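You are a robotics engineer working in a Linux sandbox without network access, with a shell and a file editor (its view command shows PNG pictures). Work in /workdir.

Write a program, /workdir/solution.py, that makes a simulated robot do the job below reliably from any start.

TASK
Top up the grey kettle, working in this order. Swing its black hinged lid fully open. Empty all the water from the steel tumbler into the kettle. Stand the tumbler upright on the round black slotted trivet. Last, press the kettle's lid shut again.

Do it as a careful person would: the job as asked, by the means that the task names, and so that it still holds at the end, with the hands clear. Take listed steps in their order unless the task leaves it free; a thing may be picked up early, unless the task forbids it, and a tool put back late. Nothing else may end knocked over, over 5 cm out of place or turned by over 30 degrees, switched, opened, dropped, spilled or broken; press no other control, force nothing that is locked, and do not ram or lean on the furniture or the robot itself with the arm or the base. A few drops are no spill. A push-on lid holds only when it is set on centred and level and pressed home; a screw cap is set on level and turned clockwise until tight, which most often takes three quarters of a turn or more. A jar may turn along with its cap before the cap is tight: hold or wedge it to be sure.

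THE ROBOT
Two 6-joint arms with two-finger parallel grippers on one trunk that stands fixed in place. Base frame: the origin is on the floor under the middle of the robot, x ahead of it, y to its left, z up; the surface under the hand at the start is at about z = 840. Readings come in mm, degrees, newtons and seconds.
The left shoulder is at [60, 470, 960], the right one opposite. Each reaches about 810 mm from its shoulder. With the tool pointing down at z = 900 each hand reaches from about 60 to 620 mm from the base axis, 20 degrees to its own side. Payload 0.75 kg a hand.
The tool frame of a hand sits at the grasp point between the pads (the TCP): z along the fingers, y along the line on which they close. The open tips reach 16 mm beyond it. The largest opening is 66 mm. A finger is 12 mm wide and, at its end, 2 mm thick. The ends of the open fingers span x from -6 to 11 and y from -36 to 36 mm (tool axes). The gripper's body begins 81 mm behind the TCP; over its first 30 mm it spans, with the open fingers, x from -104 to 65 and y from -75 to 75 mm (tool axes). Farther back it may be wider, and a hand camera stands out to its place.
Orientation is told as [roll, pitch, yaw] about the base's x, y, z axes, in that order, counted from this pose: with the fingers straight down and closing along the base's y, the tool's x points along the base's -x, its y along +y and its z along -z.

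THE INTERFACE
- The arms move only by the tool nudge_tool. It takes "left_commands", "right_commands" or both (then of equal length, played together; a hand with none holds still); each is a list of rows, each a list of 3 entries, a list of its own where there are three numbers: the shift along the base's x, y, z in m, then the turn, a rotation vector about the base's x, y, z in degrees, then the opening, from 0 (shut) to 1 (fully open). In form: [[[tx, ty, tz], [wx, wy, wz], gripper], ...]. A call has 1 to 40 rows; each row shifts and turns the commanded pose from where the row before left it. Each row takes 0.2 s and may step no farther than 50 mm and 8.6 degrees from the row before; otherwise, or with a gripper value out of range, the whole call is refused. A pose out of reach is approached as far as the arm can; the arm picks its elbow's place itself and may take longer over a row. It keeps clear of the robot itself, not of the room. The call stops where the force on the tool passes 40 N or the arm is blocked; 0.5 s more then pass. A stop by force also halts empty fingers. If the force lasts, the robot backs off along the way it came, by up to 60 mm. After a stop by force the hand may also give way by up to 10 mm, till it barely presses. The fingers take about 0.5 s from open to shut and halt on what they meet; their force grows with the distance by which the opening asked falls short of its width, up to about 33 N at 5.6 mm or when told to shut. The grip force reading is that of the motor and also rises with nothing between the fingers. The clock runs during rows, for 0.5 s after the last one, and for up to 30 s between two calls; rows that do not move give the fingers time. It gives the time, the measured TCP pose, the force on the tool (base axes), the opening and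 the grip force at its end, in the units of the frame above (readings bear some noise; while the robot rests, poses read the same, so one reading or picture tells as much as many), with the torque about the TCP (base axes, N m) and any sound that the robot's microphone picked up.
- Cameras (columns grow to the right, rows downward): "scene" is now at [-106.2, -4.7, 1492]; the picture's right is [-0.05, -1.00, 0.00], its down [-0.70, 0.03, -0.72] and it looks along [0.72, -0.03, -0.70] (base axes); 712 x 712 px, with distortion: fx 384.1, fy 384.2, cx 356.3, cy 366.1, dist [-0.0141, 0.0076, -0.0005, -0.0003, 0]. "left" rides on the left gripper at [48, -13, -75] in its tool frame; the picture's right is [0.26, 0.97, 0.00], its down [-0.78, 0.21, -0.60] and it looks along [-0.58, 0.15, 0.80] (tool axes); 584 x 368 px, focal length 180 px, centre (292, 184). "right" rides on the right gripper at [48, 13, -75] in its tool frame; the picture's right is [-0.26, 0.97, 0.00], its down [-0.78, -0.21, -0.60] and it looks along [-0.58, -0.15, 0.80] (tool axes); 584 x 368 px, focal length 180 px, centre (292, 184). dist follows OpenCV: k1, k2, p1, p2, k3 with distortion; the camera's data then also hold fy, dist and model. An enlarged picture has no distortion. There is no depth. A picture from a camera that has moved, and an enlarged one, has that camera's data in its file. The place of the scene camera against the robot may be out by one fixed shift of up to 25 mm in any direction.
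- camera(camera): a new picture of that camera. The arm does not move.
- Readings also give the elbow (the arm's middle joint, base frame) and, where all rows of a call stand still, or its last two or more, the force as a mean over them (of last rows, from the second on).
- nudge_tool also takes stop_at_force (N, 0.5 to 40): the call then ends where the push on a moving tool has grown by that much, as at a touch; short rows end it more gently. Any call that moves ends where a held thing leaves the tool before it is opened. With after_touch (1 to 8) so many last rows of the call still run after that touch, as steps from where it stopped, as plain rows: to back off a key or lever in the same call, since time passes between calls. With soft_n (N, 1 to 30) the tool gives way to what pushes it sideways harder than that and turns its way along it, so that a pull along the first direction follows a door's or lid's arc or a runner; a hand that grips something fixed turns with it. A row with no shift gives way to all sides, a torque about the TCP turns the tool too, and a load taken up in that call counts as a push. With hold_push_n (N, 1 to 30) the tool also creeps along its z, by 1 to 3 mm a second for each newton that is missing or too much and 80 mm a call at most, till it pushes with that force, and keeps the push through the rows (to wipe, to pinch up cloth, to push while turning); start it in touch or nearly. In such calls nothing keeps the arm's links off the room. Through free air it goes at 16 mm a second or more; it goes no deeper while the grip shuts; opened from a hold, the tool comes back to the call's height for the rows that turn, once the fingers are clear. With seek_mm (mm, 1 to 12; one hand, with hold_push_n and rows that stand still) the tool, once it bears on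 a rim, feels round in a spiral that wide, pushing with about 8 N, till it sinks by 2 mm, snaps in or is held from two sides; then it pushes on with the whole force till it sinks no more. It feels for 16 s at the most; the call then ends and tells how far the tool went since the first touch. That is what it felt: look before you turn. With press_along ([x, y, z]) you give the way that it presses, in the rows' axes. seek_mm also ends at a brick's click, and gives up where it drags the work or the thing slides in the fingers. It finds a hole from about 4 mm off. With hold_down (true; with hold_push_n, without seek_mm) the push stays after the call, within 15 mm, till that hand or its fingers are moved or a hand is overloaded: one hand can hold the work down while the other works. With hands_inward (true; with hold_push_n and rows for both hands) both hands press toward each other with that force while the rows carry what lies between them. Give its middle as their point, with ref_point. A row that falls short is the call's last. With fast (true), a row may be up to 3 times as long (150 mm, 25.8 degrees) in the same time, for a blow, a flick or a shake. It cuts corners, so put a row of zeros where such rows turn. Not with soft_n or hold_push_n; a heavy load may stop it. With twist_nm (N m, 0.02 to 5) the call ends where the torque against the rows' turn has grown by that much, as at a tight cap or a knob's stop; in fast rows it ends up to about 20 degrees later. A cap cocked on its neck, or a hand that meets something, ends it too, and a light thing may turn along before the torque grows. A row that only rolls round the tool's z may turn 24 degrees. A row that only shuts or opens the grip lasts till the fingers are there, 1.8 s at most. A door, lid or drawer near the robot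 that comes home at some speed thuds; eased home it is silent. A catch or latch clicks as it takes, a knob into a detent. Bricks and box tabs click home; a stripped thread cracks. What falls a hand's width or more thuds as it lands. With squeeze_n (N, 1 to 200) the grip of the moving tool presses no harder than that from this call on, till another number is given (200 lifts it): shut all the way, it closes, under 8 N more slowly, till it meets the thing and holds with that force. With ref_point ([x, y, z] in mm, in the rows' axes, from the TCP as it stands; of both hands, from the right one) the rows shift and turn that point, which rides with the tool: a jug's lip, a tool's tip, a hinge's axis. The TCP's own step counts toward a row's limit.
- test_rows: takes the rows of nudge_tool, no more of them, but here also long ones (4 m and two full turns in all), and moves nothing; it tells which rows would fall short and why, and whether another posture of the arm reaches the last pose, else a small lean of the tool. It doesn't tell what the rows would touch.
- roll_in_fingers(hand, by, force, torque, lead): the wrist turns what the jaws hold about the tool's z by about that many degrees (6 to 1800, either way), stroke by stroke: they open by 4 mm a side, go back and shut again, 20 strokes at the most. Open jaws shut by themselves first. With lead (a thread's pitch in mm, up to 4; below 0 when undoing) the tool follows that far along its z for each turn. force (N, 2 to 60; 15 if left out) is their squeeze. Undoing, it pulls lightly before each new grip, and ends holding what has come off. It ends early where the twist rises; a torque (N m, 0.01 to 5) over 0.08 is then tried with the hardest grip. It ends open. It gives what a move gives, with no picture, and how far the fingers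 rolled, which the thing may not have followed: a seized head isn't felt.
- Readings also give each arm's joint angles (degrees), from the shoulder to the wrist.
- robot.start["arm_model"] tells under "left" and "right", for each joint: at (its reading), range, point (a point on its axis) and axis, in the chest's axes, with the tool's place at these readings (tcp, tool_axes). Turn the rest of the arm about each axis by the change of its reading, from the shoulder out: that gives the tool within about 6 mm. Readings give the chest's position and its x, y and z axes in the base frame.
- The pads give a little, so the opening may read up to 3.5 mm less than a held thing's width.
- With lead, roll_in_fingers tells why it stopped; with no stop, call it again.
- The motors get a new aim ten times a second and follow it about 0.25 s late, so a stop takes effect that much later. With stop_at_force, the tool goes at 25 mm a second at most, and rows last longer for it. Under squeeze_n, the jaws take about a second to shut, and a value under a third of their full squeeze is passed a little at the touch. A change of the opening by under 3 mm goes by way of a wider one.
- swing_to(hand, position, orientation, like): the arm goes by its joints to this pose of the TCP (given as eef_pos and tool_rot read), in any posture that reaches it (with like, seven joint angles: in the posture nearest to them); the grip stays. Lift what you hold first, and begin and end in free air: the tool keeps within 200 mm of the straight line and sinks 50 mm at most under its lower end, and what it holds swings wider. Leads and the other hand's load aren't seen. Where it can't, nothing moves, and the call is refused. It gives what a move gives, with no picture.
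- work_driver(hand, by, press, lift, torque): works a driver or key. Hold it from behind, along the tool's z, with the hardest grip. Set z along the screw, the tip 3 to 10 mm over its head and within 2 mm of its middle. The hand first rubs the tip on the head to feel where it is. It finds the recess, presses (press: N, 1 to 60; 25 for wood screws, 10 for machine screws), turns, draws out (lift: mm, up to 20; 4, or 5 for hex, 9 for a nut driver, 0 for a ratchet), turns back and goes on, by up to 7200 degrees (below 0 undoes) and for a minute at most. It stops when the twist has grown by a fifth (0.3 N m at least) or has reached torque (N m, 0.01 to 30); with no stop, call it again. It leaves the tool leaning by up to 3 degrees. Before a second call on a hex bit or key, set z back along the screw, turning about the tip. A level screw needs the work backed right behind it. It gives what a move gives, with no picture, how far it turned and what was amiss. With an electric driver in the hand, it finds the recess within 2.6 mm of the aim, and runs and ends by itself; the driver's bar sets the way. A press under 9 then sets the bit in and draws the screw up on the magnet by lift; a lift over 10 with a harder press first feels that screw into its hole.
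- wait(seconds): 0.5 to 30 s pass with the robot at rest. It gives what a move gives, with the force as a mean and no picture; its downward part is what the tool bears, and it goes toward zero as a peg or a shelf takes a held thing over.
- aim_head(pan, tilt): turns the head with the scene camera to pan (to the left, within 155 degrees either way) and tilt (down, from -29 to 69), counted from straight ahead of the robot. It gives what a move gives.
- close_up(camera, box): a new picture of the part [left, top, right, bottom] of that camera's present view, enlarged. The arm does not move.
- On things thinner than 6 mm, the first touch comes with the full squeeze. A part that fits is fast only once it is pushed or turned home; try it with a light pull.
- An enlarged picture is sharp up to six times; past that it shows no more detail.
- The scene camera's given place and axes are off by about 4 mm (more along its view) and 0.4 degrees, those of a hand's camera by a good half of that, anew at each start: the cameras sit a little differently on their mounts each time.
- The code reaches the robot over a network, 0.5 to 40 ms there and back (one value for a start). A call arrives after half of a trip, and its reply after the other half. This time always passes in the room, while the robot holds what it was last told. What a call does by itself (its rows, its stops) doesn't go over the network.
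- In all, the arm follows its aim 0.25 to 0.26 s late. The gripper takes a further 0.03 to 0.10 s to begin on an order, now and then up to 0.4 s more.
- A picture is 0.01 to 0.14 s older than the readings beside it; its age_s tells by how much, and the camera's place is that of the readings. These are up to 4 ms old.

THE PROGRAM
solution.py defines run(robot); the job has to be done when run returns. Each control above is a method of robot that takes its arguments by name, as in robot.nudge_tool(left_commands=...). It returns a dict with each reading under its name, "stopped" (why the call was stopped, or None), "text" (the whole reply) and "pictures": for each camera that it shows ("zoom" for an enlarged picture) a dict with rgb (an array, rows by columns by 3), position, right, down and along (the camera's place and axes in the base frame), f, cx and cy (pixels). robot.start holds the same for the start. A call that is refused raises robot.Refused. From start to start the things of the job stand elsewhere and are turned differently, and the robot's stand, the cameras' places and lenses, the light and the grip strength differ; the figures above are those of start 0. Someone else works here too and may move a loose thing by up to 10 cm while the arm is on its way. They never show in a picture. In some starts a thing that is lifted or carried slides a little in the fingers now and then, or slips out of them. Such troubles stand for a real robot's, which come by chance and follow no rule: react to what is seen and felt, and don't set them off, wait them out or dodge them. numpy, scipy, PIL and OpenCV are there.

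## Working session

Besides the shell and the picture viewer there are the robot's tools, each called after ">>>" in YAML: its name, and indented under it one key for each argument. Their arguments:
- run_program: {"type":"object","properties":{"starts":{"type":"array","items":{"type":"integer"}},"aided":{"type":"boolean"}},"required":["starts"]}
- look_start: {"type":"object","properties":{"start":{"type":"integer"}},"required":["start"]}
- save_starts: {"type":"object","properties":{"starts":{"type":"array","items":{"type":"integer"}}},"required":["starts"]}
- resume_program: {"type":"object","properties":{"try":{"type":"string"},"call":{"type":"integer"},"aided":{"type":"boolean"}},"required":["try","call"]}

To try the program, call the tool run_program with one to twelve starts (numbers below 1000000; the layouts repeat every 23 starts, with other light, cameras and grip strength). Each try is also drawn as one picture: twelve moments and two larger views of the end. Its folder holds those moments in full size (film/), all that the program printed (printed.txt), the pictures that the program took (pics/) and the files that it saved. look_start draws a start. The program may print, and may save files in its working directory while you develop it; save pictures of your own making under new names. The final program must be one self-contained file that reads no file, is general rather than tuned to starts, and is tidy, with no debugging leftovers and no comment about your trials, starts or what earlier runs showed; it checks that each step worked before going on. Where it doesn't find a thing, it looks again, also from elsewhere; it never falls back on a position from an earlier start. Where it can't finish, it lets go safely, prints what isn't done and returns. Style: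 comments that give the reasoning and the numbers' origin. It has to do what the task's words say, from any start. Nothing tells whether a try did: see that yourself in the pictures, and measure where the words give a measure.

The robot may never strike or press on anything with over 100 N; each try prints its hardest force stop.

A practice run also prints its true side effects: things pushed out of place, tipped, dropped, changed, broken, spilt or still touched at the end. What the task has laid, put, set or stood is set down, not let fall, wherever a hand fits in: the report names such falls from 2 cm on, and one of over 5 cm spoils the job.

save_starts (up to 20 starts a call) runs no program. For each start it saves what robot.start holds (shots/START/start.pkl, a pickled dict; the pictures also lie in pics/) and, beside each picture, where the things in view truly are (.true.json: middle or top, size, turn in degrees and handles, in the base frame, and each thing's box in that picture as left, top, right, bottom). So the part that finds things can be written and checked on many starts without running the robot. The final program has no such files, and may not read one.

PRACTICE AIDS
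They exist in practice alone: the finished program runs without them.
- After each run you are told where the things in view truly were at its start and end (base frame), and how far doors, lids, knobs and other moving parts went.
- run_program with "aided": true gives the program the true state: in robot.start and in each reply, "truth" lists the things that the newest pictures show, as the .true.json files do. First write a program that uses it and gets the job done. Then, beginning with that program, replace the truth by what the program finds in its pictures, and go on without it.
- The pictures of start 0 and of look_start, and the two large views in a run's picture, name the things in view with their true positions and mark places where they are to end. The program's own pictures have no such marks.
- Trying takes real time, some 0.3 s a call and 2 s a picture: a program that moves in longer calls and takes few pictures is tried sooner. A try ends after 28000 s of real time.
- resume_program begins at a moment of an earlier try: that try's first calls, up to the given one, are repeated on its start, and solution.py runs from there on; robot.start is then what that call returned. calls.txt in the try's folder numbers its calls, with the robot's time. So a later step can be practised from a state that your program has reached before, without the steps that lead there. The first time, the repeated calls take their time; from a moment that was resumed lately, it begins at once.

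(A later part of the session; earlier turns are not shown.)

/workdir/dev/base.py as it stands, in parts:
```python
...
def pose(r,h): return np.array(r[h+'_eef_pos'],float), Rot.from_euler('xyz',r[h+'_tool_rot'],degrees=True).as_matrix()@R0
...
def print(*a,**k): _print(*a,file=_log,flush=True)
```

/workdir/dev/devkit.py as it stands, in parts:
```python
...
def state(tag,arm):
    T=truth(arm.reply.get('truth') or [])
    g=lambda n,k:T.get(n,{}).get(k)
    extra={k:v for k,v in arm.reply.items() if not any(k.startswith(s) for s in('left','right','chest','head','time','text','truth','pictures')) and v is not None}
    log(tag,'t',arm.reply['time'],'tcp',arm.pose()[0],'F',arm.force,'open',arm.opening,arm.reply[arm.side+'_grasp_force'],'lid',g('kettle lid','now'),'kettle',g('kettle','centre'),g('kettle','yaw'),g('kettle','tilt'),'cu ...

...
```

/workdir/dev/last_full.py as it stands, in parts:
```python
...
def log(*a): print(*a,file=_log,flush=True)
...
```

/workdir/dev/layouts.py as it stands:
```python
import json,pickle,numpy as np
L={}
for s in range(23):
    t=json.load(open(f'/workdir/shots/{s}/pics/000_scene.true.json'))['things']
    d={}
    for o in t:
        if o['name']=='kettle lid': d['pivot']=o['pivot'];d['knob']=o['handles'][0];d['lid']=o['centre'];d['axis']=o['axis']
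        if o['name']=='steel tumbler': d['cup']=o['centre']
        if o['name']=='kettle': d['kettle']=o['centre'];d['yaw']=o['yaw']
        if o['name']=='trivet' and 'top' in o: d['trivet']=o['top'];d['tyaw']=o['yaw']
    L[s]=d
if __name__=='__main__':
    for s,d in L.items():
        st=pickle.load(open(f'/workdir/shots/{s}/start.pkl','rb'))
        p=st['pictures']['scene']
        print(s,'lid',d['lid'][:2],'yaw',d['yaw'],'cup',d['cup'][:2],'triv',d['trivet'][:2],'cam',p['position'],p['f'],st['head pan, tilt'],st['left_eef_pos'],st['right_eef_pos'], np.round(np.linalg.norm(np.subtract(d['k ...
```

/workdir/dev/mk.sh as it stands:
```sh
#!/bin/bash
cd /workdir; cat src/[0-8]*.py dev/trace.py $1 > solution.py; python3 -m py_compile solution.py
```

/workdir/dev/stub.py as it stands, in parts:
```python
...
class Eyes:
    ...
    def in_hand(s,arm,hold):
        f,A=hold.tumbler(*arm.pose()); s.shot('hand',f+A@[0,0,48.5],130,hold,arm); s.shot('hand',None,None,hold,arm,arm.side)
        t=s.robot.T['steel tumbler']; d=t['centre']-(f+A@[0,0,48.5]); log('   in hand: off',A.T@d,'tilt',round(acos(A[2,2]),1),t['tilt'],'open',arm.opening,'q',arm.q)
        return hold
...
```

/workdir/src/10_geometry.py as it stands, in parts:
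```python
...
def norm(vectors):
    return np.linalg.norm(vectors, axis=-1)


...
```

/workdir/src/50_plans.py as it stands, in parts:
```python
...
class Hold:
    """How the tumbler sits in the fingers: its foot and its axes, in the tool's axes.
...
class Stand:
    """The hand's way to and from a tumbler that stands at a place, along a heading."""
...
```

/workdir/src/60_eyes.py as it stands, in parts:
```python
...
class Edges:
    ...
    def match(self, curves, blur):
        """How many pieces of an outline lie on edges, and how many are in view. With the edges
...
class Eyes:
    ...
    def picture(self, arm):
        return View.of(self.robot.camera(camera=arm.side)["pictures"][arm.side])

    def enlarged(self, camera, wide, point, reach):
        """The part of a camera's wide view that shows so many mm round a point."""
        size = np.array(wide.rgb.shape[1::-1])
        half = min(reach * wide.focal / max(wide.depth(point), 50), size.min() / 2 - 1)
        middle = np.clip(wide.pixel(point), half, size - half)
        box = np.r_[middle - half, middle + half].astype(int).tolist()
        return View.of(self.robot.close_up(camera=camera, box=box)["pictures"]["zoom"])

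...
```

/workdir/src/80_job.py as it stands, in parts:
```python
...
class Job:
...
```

>>> run_program:
  starts: [69,70,72,75,76,78,80,84,87,89]
  aided: true

```text
start 69: the program ran to its end; ended at 476 s after 326 calls; force stops 0; side effects: kettle was pushed out of place; picture: runs/033_start69/film.png
truly, at the start (base frame, mm): kettle lid middle [444.0, 23.0, 1039.0], turned to -0.0 degrees (shut 0.0, open 82.0); steel tumbler middle [264.0, 50.0, 888.0], turned -94.0 degrees; kettle middle [440.0, 51.0, 938.0], turned 99.0 degrees; trivet top [470.0, -235.0, 858.0], turned 88.0 degrees; trivet middle [470.0, -235.0, 849.0], turned 88.0 degrees; water bowl middle [620.0, 400.0, 872.0], turned -90.0 degrees
truly, at the end (base frame, mm): kettle lid middle [513.0, 28.0, 1039.0], turned to -0.0 degrees (shut 0.0, open 82.0); steel tumbler middle [470.0, -232.0, 906.0], turned -132.0 degrees; kettle middle [502.0, 54.0, 938.0], turned 114.0 degrees; trivet top [470.0, -235.0, 858.0], turned 88.0 degrees; trivet middle [470.0, -235.0, 849.0], turned 88.0 degrees; water bowl middle [620.0, 400.0, 872.0], turned -90.0 degrees; small steel bowl middle [580.0, 650.0, 858.0], turned -90.0 degrees
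truly, parts that move: kettle lid turns from 0 (shut) to 82 (open) degrees: -0 at the start, -0 to 82 on the way, -0 at the end; kettle switch turns from 0 (shut) to 14 (open) degrees: -0 at the start, -0 to -0 on the way, 0 at the end; top drawer slides from 0 (shut) to 465 (open) mm: 0 at the start, 0 to 0 on the way, 0 at the end; right burner knob turns from 0 (shut) to 170 (open) degrees: 0 at the start, 0 to 0 on the way, 0 at the end; gas cock turns from 0 (shut) to 90 (open) degrees: -0 at the start, -0 to -0 on the way, -0 at the end; second drawer slides from 0 (shut) to 465 (open) mm: 0 at the start, 0 to 0 on the way, 0 at the end
Setback: the kettle is not where it was
Setback: the tumbler has slid in the fingers
Setback: the tumbler has slid in the fingers
Setback: the trivet is not where it was
Done.

start 70: the program ran to its end; ended at 384 s after 267 calls; force stops 0; side effects: none; picture: runs/033_start70/film.png
truly, at the start (base frame, mm): kettle lid middle [499.0, 77.0, 1039.0], turned to -0.0 degrees (shut 0.0, open 82.0); steel tumbler middle [316.0, -201.0, 888.0], turned 87.0 degrees; kettle middle [524.0, 64.0, 938.0], turned -27.0 degrees; trivet top [473.0, -168.0, 858.0], turned 93.0 degrees; small steel bowl middle [580.0, 550.0, 858.0], turned -90.0 degrees
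truly, at the end (base frame, mm): kettle lid middle [500.0, 77.0, 1039.0], turned to -0.0 degrees (shut 0.0, open 82.0); steel tumbler middle [473.0, -168.0, 906.0], turned 75.0 degrees; kettle middle [525.0, 64.0, 938.0], turned -26.0 degrees; trivet top [473.0, -168.0, 858.0], turned 93.0 degrees; small steel bowl middle [580.0, 550.0, 858.0], turned -90.0 degrees
truly, parts that move: kettle lid turns from 0 (shut) to 82 (open) degrees: -0 at the start, -0 to 82 on the way, -0 at the end; kettle switch turns from 0 (shut) to 14 (open) degrees: -0 at the start, -0 to -0 on the way, 0 at the end; top drawer slides from 0 (shut) to 465 (open) mm: 0 at the start, 0 to 0 on the way, 0 at the end; right burner knob turns from 0 (shut) to 170 (open) degrees: 0 at the start, 0 to 0 on the way, 0 at the end; gas cock turns from 0 (shut) to 90 (open) degrees: -0 at the start, -0 to -0 on the way, -0 at the end; second drawer slides from 0 (shut) to 465 (open) mm: 0 at the start, 0 to 0 on the way, 0 at the end
Setback: the kettle is not where it was
Setback: the tumbler has slid in the fingers
Done.

start 72: the program ran to its end; ended at 357 s after 257 calls; force stops 0; side effects: none; picture: runs/033_start72/film.png
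truly, at the start (base frame, mm): kettle lid middle [520.0, 40.0, 1039.0], turned to -0.0 degrees (shut 0.0, open 82.0); steel tumbler middle [339.0, -20.0, 888.0], turned 18.0 degrees; kettle middle [516.0, 68.0, 938.0], turned 100.0 degrees; trivet top [405.0, -269.0, 858.0], turned -95.0 degrees; trivet middle [405.0, -269.0, 849.0], turned -95.0 degrees
truly, at the end (base frame, mm): kettle lid middle [520.0, 40.0, 1039.0], turned to -0.0 degrees (shut 0.0, open 82.0); steel tumbler middle [405.0, -267.0, 906.0], turned -48.0 degrees; kettle middle [516.0, 68.0, 938.0], turned 100.0 degrees; trivet top [405.0, -269.0, 858.0], turned -95.0 degrees; trivet middle [405.0, -269.0, 849.0], turned -95.0 degrees
truly, parts that move: kettle lid turns from 0 (shut) to 82 (open) degrees: -0 at the start, -0 to 82 on the way, -0 at the end; kettle switch turns from 0 (shut) to 14 (open) degrees: -0 at the start, -0 to -0 on the way, 0 at the end; top drawer slides from 0 (shut) to 465 (open) mm: 0 at the start, 0 to 0 on the way, 0 at the end; second drawer slides from 0 (shut) to 465 (open) mm: 0 at the start, 0 to 0 on the way, 0 at the end; left steelware cupboard door turns from 0 (shut) to 108 (open) degrees: 0 at the start, 0 to 0 on the way, 0 at the end
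Setback: the kettle is not where it was
Setback: the tumbler has slid in the fingers
Setback: the trivet is not where it was
Done.

start 75: the program ran to its end; ended at 374 s after 275 calls; force stops 0; side effects: none; picture: runs/033_start75/film.png
truly, at the start (base frame, mm): kettle lid middle [469.0, 104.0, 1039.0], turned to -0.0 degrees (shut 0.0, open 82.0); steel tumbler middle [265.0, -1.0, 888.0], turned -171.0 degrees; kettle middle [485.0, 81.0, 938.0], turned -55.0 degrees; trivet top [361.0, -229.0, 858.0], turned 78.0 degrees; trivet middle [361.0, -229.0, 849.0], turned 78.0 degrees; water bowl middle [620.0, 400.0, 872.0], turned -90.0 degrees
truly, at the end (base frame, mm): kettle lid middle [470.0, 105.0, 1039.0], turned to -0.0 degrees (shut 0.0, open 82.0); steel tumbler middle [361.0, -230.0, 906.0], turned -152.0 degrees; kettle middle [485.0, 81.0, 938.0], turned -56.0 degrees; trivet top [361.0, -229.0, 858.0], turned 78.0 degrees; trivet middle [361.0, -229.0, 849.0], turned 78.0 degrees; water bowl middle [620.0, 400.0, 872.0], turned -90.0 degrees
truly, parts that move: kettle lid turns from 0 (shut) to 82 (open) degrees: -0 at the start, -0 to 82 on the way, -0 at the end; kettle switch turns from 0 (shut) to 14 (open) degrees: -0 at the start, -0 to -0 on the way, 0 at the end; top drawer slides from 0 (shut) to 465 (open) mm: 0 at the start, 0 to 0 on the way, 0 at the end; right burner knob turns from 0 (shut) to 170 (open) degrees: 0 at the start, 0 to 0 on the way, 0 at the end; gas cock turns from 0 (shut) to 90 (open) degrees: -0 at the start, -0 to -0 on the way, -0 at the end; second drawer slides from 0 (shut) to 465 (open) mm: 0 at the start, 0 to 0 on the way, 0 at the end
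Setback: the kettle is not where it was
Setback: the trivet is not where it was
Done.

start 76: the program ran to its end; ended at 385 s after 272 calls; force stops 0; side effects: none; picture: runs/033_start76/film.png
truly, at the start (base frame, mm): kettle lid middle [549.0, 34.0, 1039.0], turned to -0.0 degrees (shut 0.0, open 82.0); steel tumbler middle [287.0, -97.0, 888.0], turned 61.0 degrees; kettle middle [556.0, 7.0, 938.0], turned -76.0 degrees; trivet top [362.0, -274.0, 858.0], turned -179.0 degrees; trivet middle [362.0, -274.0, 849.0], turned -179.0 degrees; small steel bowl middle [580.0, 600.0, 858.0], turned -90.0 degrees; water bowl middle [620.0, 350.0, 872.0], turned -90.0 degrees
truly, at the end (base frame, mm): kettle lid middle [553.0, 30.0, 1039.0], turned to -0.0 degrees (shut 0.0, open 82.0); steel tumbler middle [360.0, -273.0, 906.0], turned 81.0 degrees; kettle middle [560.0, 3.0, 938.0], turned -74.0 degrees; trivet top [362.0, -274.0, 858.0], turned -179.0 degrees; trivet middle [362.0, -274.0, 849.0], turned -179.0 degrees; small steel bowl middle [580.0, 600.0, 858.0], turned -90.0 degrees; water bowl middle [620.0, 350.0, 872.0], turned -90.0 degrees
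truly, parts that move: kettle lid turns from 0 (shut) to 82 (open) degrees: -0 at the start, -0 to 82 on the way, -0 at the end; kettle switch turns from 0 (shut) to 14 (open) degrees: -0 at the start, -0 to -0 on the way, 0 at the end; top drawer slides from 0 (shut) to 465 (open) mm: 0 at the start, 0 to 0 on the way, 0 at the end; right burner knob turns from 0 (shut) to 170 (open) degrees: 0 at the start, 0 to 0 on the way, 0 at the end; gas cock turns from 0 (shut) to 90 (open) degrees: -0 at the start, -0 to -0 on the way, -0 at the end; second drawer slides from 0 (shut) to 465 (open) mm: 0 at the start, 0 to 0 on the way, 0 at the end
Setback: the kettle is not where it was
Setback: the tumbler has slid in the fingers
Done.

start 78: the program ran to its end; ended at 358 s after 267 calls; force stops 0; side effects: none; picture: runs/033_start78/film.png
truly, at the start (base frame, mm): kettle lid middle [498.0, 149.0, 1039.0], turned to -0.0 degrees (shut 0.0, open 82.0); steel tumbler middle [280.0, -105.0, 888.0], turned 25.0 degrees; kettle middle [500.0, 177.0, 938.0], turned 86.0 degrees; trivet top [452.0, -181.0, 858.0], turned -92.0 degrees; water bowl middle [620.0, 450.0, 872.0], turned -90.0 degrees; trivet middle [452.0, -181.0, 849.0], turned -92.0 degrees
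truly, at the end (base frame, mm): kettle lid middle [497.0, 151.0, 1039.0], turned to -0.0 degrees (shut 0.0, open 82.0); steel tumbler middle [455.0, -182.0, 906.0], turned 37.0 degrees; kettle middle [499.0, 179.0, 938.0], turned 87.0 degrees; trivet top [452.0, -181.0, 858.0], turned -92.0 degrees; water bowl middle [620.0, 450.0, 872.0], turned -90.0 degrees; trivet middle [452.0, -181.0, 849.0], turned -92.0 degrees
truly, parts that move: kettle lid turns from 0 (shut) to 82 (open) degrees: -0 at the start, -0 to 82 on the way, -0 at the end; kettle switch turns from 0 (shut) to 14 (open) degrees: -0 at the start, -0 to -0 on the way, 0 at the end; top drawer slides from 0 (shut) to 465 (open) mm: 0 at the start, 0 to 0 on the way, 0 at the end; gas cock turns from 0 (shut) to 90 (open) degrees: -0 at the start, -0 to -0 on the way, -0 at the end
Setback: the kettle is not where it was
Setback: the trivet is not where it was
Done.

start 80: the program ran to its end; ended at 343 s after 250 calls; force stops 0; side effects: none; picture: runs/033_start80/film.png
truly, at the start (base frame, mm): kettle lid middle [524.0, 223.0, 1039.0], turned to -0.0 degrees (shut 0.0, open 82.0); steel tumbler middle [268.0, 110.0, 888.0], turned 104.0 degrees; kettle middle [551.0, 215.0, 938.0], turned -15.0 degrees; trivet top [460.0, -130.0, 858.0], turned -90.0 degrees; water bowl middle [620.0, 450.0, 872.0], turned -90.0 degrees
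truly, at the end (base frame, mm): kettle lid middle [525.0, 223.0, 1039.0], turned to -0.0 degrees (shut 0.0, open 82.0); steel tumbler middle [465.0, -130.0, 906.0], turned 141.0 degrees; kettle middle [551.0, 215.0, 938.0], turned -15.0 degrees; trivet top [460.0, -130.0, 858.0], turned -90.0 degrees; water bowl middle [620.0, 450.0, 872.0], turned -90.0 degrees
truly, parts that move: kettle lid turns from 0 (shut) to 82 (open) degrees: -0 at the start, -0 to 82 on the way, -0 at the end; kettle switch turns from 0 (shut) to 14 (open) degrees: -0 at the start, -0 to -0 on the way, 0 at the end; top drawer slides from 0 (shut) to 465 (open) mm: 0 at the start, 0 to 0 on the way, 0 at the end; gas cock turns from 0 (shut) to 90 (open) degrees: -0 at the start, -0 to -0 on the way, -0 at the end; second drawer slides from 0 (shut) to 465 (open) mm: 0 at the start, 0 to 0 on the way, 0 at the end
Setback: the kettle is not where it was
Setback: the trivet is not where it was
Done.

start 84: the program ran to its end; ended at 335 s after 243 calls; force stops 0; side effects: none; picture: runs/033_start84/film.png
truly, at the start (base frame, mm): kettle lid middle [446.0, 59.0, 1039.0], turned to -0.0 degrees (shut 0.0, open 82.0); steel tumbler middle [362.0, -110.0, 888.0], turned -26.0 degrees; kettle middle [449.0, 87.0, 938.0], turned 85.0 degrees; trivet top [399.0, -296.0, 858.0], turned 83.0 degrees; trivet middle [399.0, -296.0, 849.0], turned 83.0 degrees; small steel bowl middle [580.0, 600.0, 858.0], turned -90.0 degrees; water bowl middle [620.0, 350.0, 872.0], turned -90.0 degrees
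truly, at the end (base frame, mm): kettle lid middle [450.0, 59.0, 1039.0], turned to -0.0 degrees (shut 0.0, open 82.0); steel tumbler middle [401.0, -294.0, 906.0], turned -49.0 degrees; kettle middle [452.0, 87.0, 938.0], turned 88.0 degrees; trivet top [399.0, -296.0, 858.0], turned 83.0 degrees; trivet middle [399.0, -296.0, 849.0], turned 83.0 degrees; small steel bowl middle [580.0, 600.0, 858.0], turned -90.0 degrees; water bowl middle [620.0, 350.0, 872.0], turned -90.0 degrees
truly, parts that move: kettle lid turns from 0 (shut) to 82 (open) degrees: -0 at the start, -0 to 82 on the way, -0 at the end; top drawer slides from 0 (shut) to 465 (open) mm: 0 at the start, 0 to 0 on the way, 0 at the end; kettle switch turns from 0 (shut) to 14 (open) degrees: -0 at the start, -0 to -0 on the way, 0 at the end; right burner knob turns from 0 (shut) to 170 (open) degrees: 0 at the start, 0 to 0 on the way, 0 at the end; gas cock turns from 0 (shut) to 90 (open) degrees: -0 at the start, -0 to -0 on the way, -0 at the end; second drawer slides from 0 (shut) to 465 (open) mm: 0 at the start, 0 to 0 on the way, 0 at the end
Setback: the kettle is not where it was
Setback: the trivet is not where it was
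Done.

start 87: the program ran to its end; ended at 681 s after 462 calls; force stops 0; side effects: none; picture: runs/033_start87/film.png
truly, at the start (base frame, mm): kettle lid middle [574.0, 35.0, 1039.0], turned to -0.0 degrees (shut 0.0, open 82.0); steel tumbler middle [287.0, -67.0, 888.0], turned -156.0 degrees; kettle middle [546.0, 38.0, 938.0], turned 174.0 degrees; trivet top [460.0, -180.0, 858.0], turned -90.0 degrees; water bowl middle [620.0, 400.0, 872.0], turned -90.0 degrees; trivet middle [460.0, -180.0, 849.0], turned -90.0 degrees; small steel bowl middle [580.0, 650.0, 858.0], turned -90.0 degrees
truly, at the end (base frame, mm): kettle lid middle [524.0, 40.0, 1096.0], turned to 81.9 degrees (shut 0.0, open 82.0); steel tumbler middle [307.0, -147.0, 888.0], turned 174.0 degrees; kettle middle [546.0, 38.0, 938.0], turned 174.0 degrees; trivet top [460.0, -180.0, 858.0], turned -90.0 degrees; water bowl middle [620.0, 400.0, 872.0], turned -90.0 degrees; small steel bowl middle [580.0, 650.0, 858.0], turned -90.0 degrees; trivet middle [460.0, -180.0, 849.0], turned -90.0 degrees
truly, parts that move: kettle lid turns from 0 (shut) to 82 (open) degrees: -0 at the start, -0 to 81.9 on the way, 81.9 at the end; kettle switch turns from 0 (shut) to 14 (open) degrees: -0 at the start, -0 to -0 on the way, 0 at the end; top drawer slides from 0 (shut) to 465 (open) mm: 0 at the start, 0 to 0 on the way, 0 at the end; gas cock turns from 0 (shut) to 90 (open) degrees: -0 at the start, -0 to -0 on the way, -0 at the end; right burner knob turns from 0 (shut) to 170 (open) degrees: 0 at the start, 0 to 0 on the way, 0 at the end; second drawer slides from 0 (shut) to 465 (open) mm: 0 at the start, 0 to 0 on the way, 0 at the end
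Setback: neither arm can bring the tumbler there
Setback: the tumbler could not be fetched
Setback: the tumbler could not be fetched
Setback: the tumbler could not be fetched
Setback: the tumbler could not be fetched
Setback: the tumbler could not be fetched
Stopped: too many setbacks. Not done: emptying the tumbler into the kettle, standing the tumbler on the trivet, pressing the lid shut

start 89: the program ran to its end; ended at 252 s after 186 calls; force stops 0; side effects: none; picture: runs/033_start89/film.png
truly, at the start (base frame, mm): kettle lid middle [446.0, 91.0, 1039.0], turned to -0.0 degrees (shut 0.0, open 82.0); steel tumbler middle [287.0, -81.0, 888.0], turned -180.0 degrees; kettle middle [470.0, 106.0, 938.0], turned 32.0 degrees; trivet top [420.0, -232.0, 858.0], turned 2.0 degrees; trivet middle [420.0, -232.0, 849.0], turned 2.0 degrees; water bowl middle [620.0, 400.0, 872.0], turned -90.0 degrees
truly, at the end (base frame, mm): kettle lid middle [488.0, 117.0, 1096.0], turned to 81.9 degrees (shut 0.0, open 82.0); steel tumbler middle [304.0, 13.0, 888.0], turned -176.0 degrees; kettle middle [470.0, 106.0, 938.0], turned 32.0 degrees; trivet top [420.0, -232.0, 858.0], turned 2.0 degrees; trivet middle [420.0, -232.0, 849.0], turned 2.0 degrees; water bowl middle [620.0, 400.0, 872.0], turned -90.0 degrees; insulated casserole middle [657.0, -491.0, 895.0], turned -90.0 degrees
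truly, parts that move: kettle lid turns from 0 (shut) to 82 (open) degrees: -0 at the start, -0 to 81.9 on the way, 81.9 at the end; kettle switch turns from 0 (shut) to 14 (open) degrees: -0 at the start, -0 to -0 on the way, 0 at the end; top drawer slides from 0 (shut) to 465 (open) mm: 0 at the start, 0 to 0 on the way, 0 at the end; right burner knob turns from 0 (shut) to 170 (open) degrees: 0 at the start, 0 to 0 on the way, 0 at the end; gas cock turns from 0 (shut) to 90 (open) degrees: -0 at the start, -0 to -0 on the way, -0 at the end; second drawer slides from 0 (shut) to 465 (open) mm: 0 at the start, 0 to 0 on the way, 0 at the end
Setback: the kettle is not where it was
Setback: the tumbler has slid in the fingers
Setback: there is no level way for the tumbler
Setback: there is no level way for the tumbler
Setback: there is no level way for the tumbler
Setback: there is no level way for the tumbler
Stopped: too many setbacks. Not done: emptying the tumbler into the kettle, standing the tumbler on the trivet, pressing the lid shut
```

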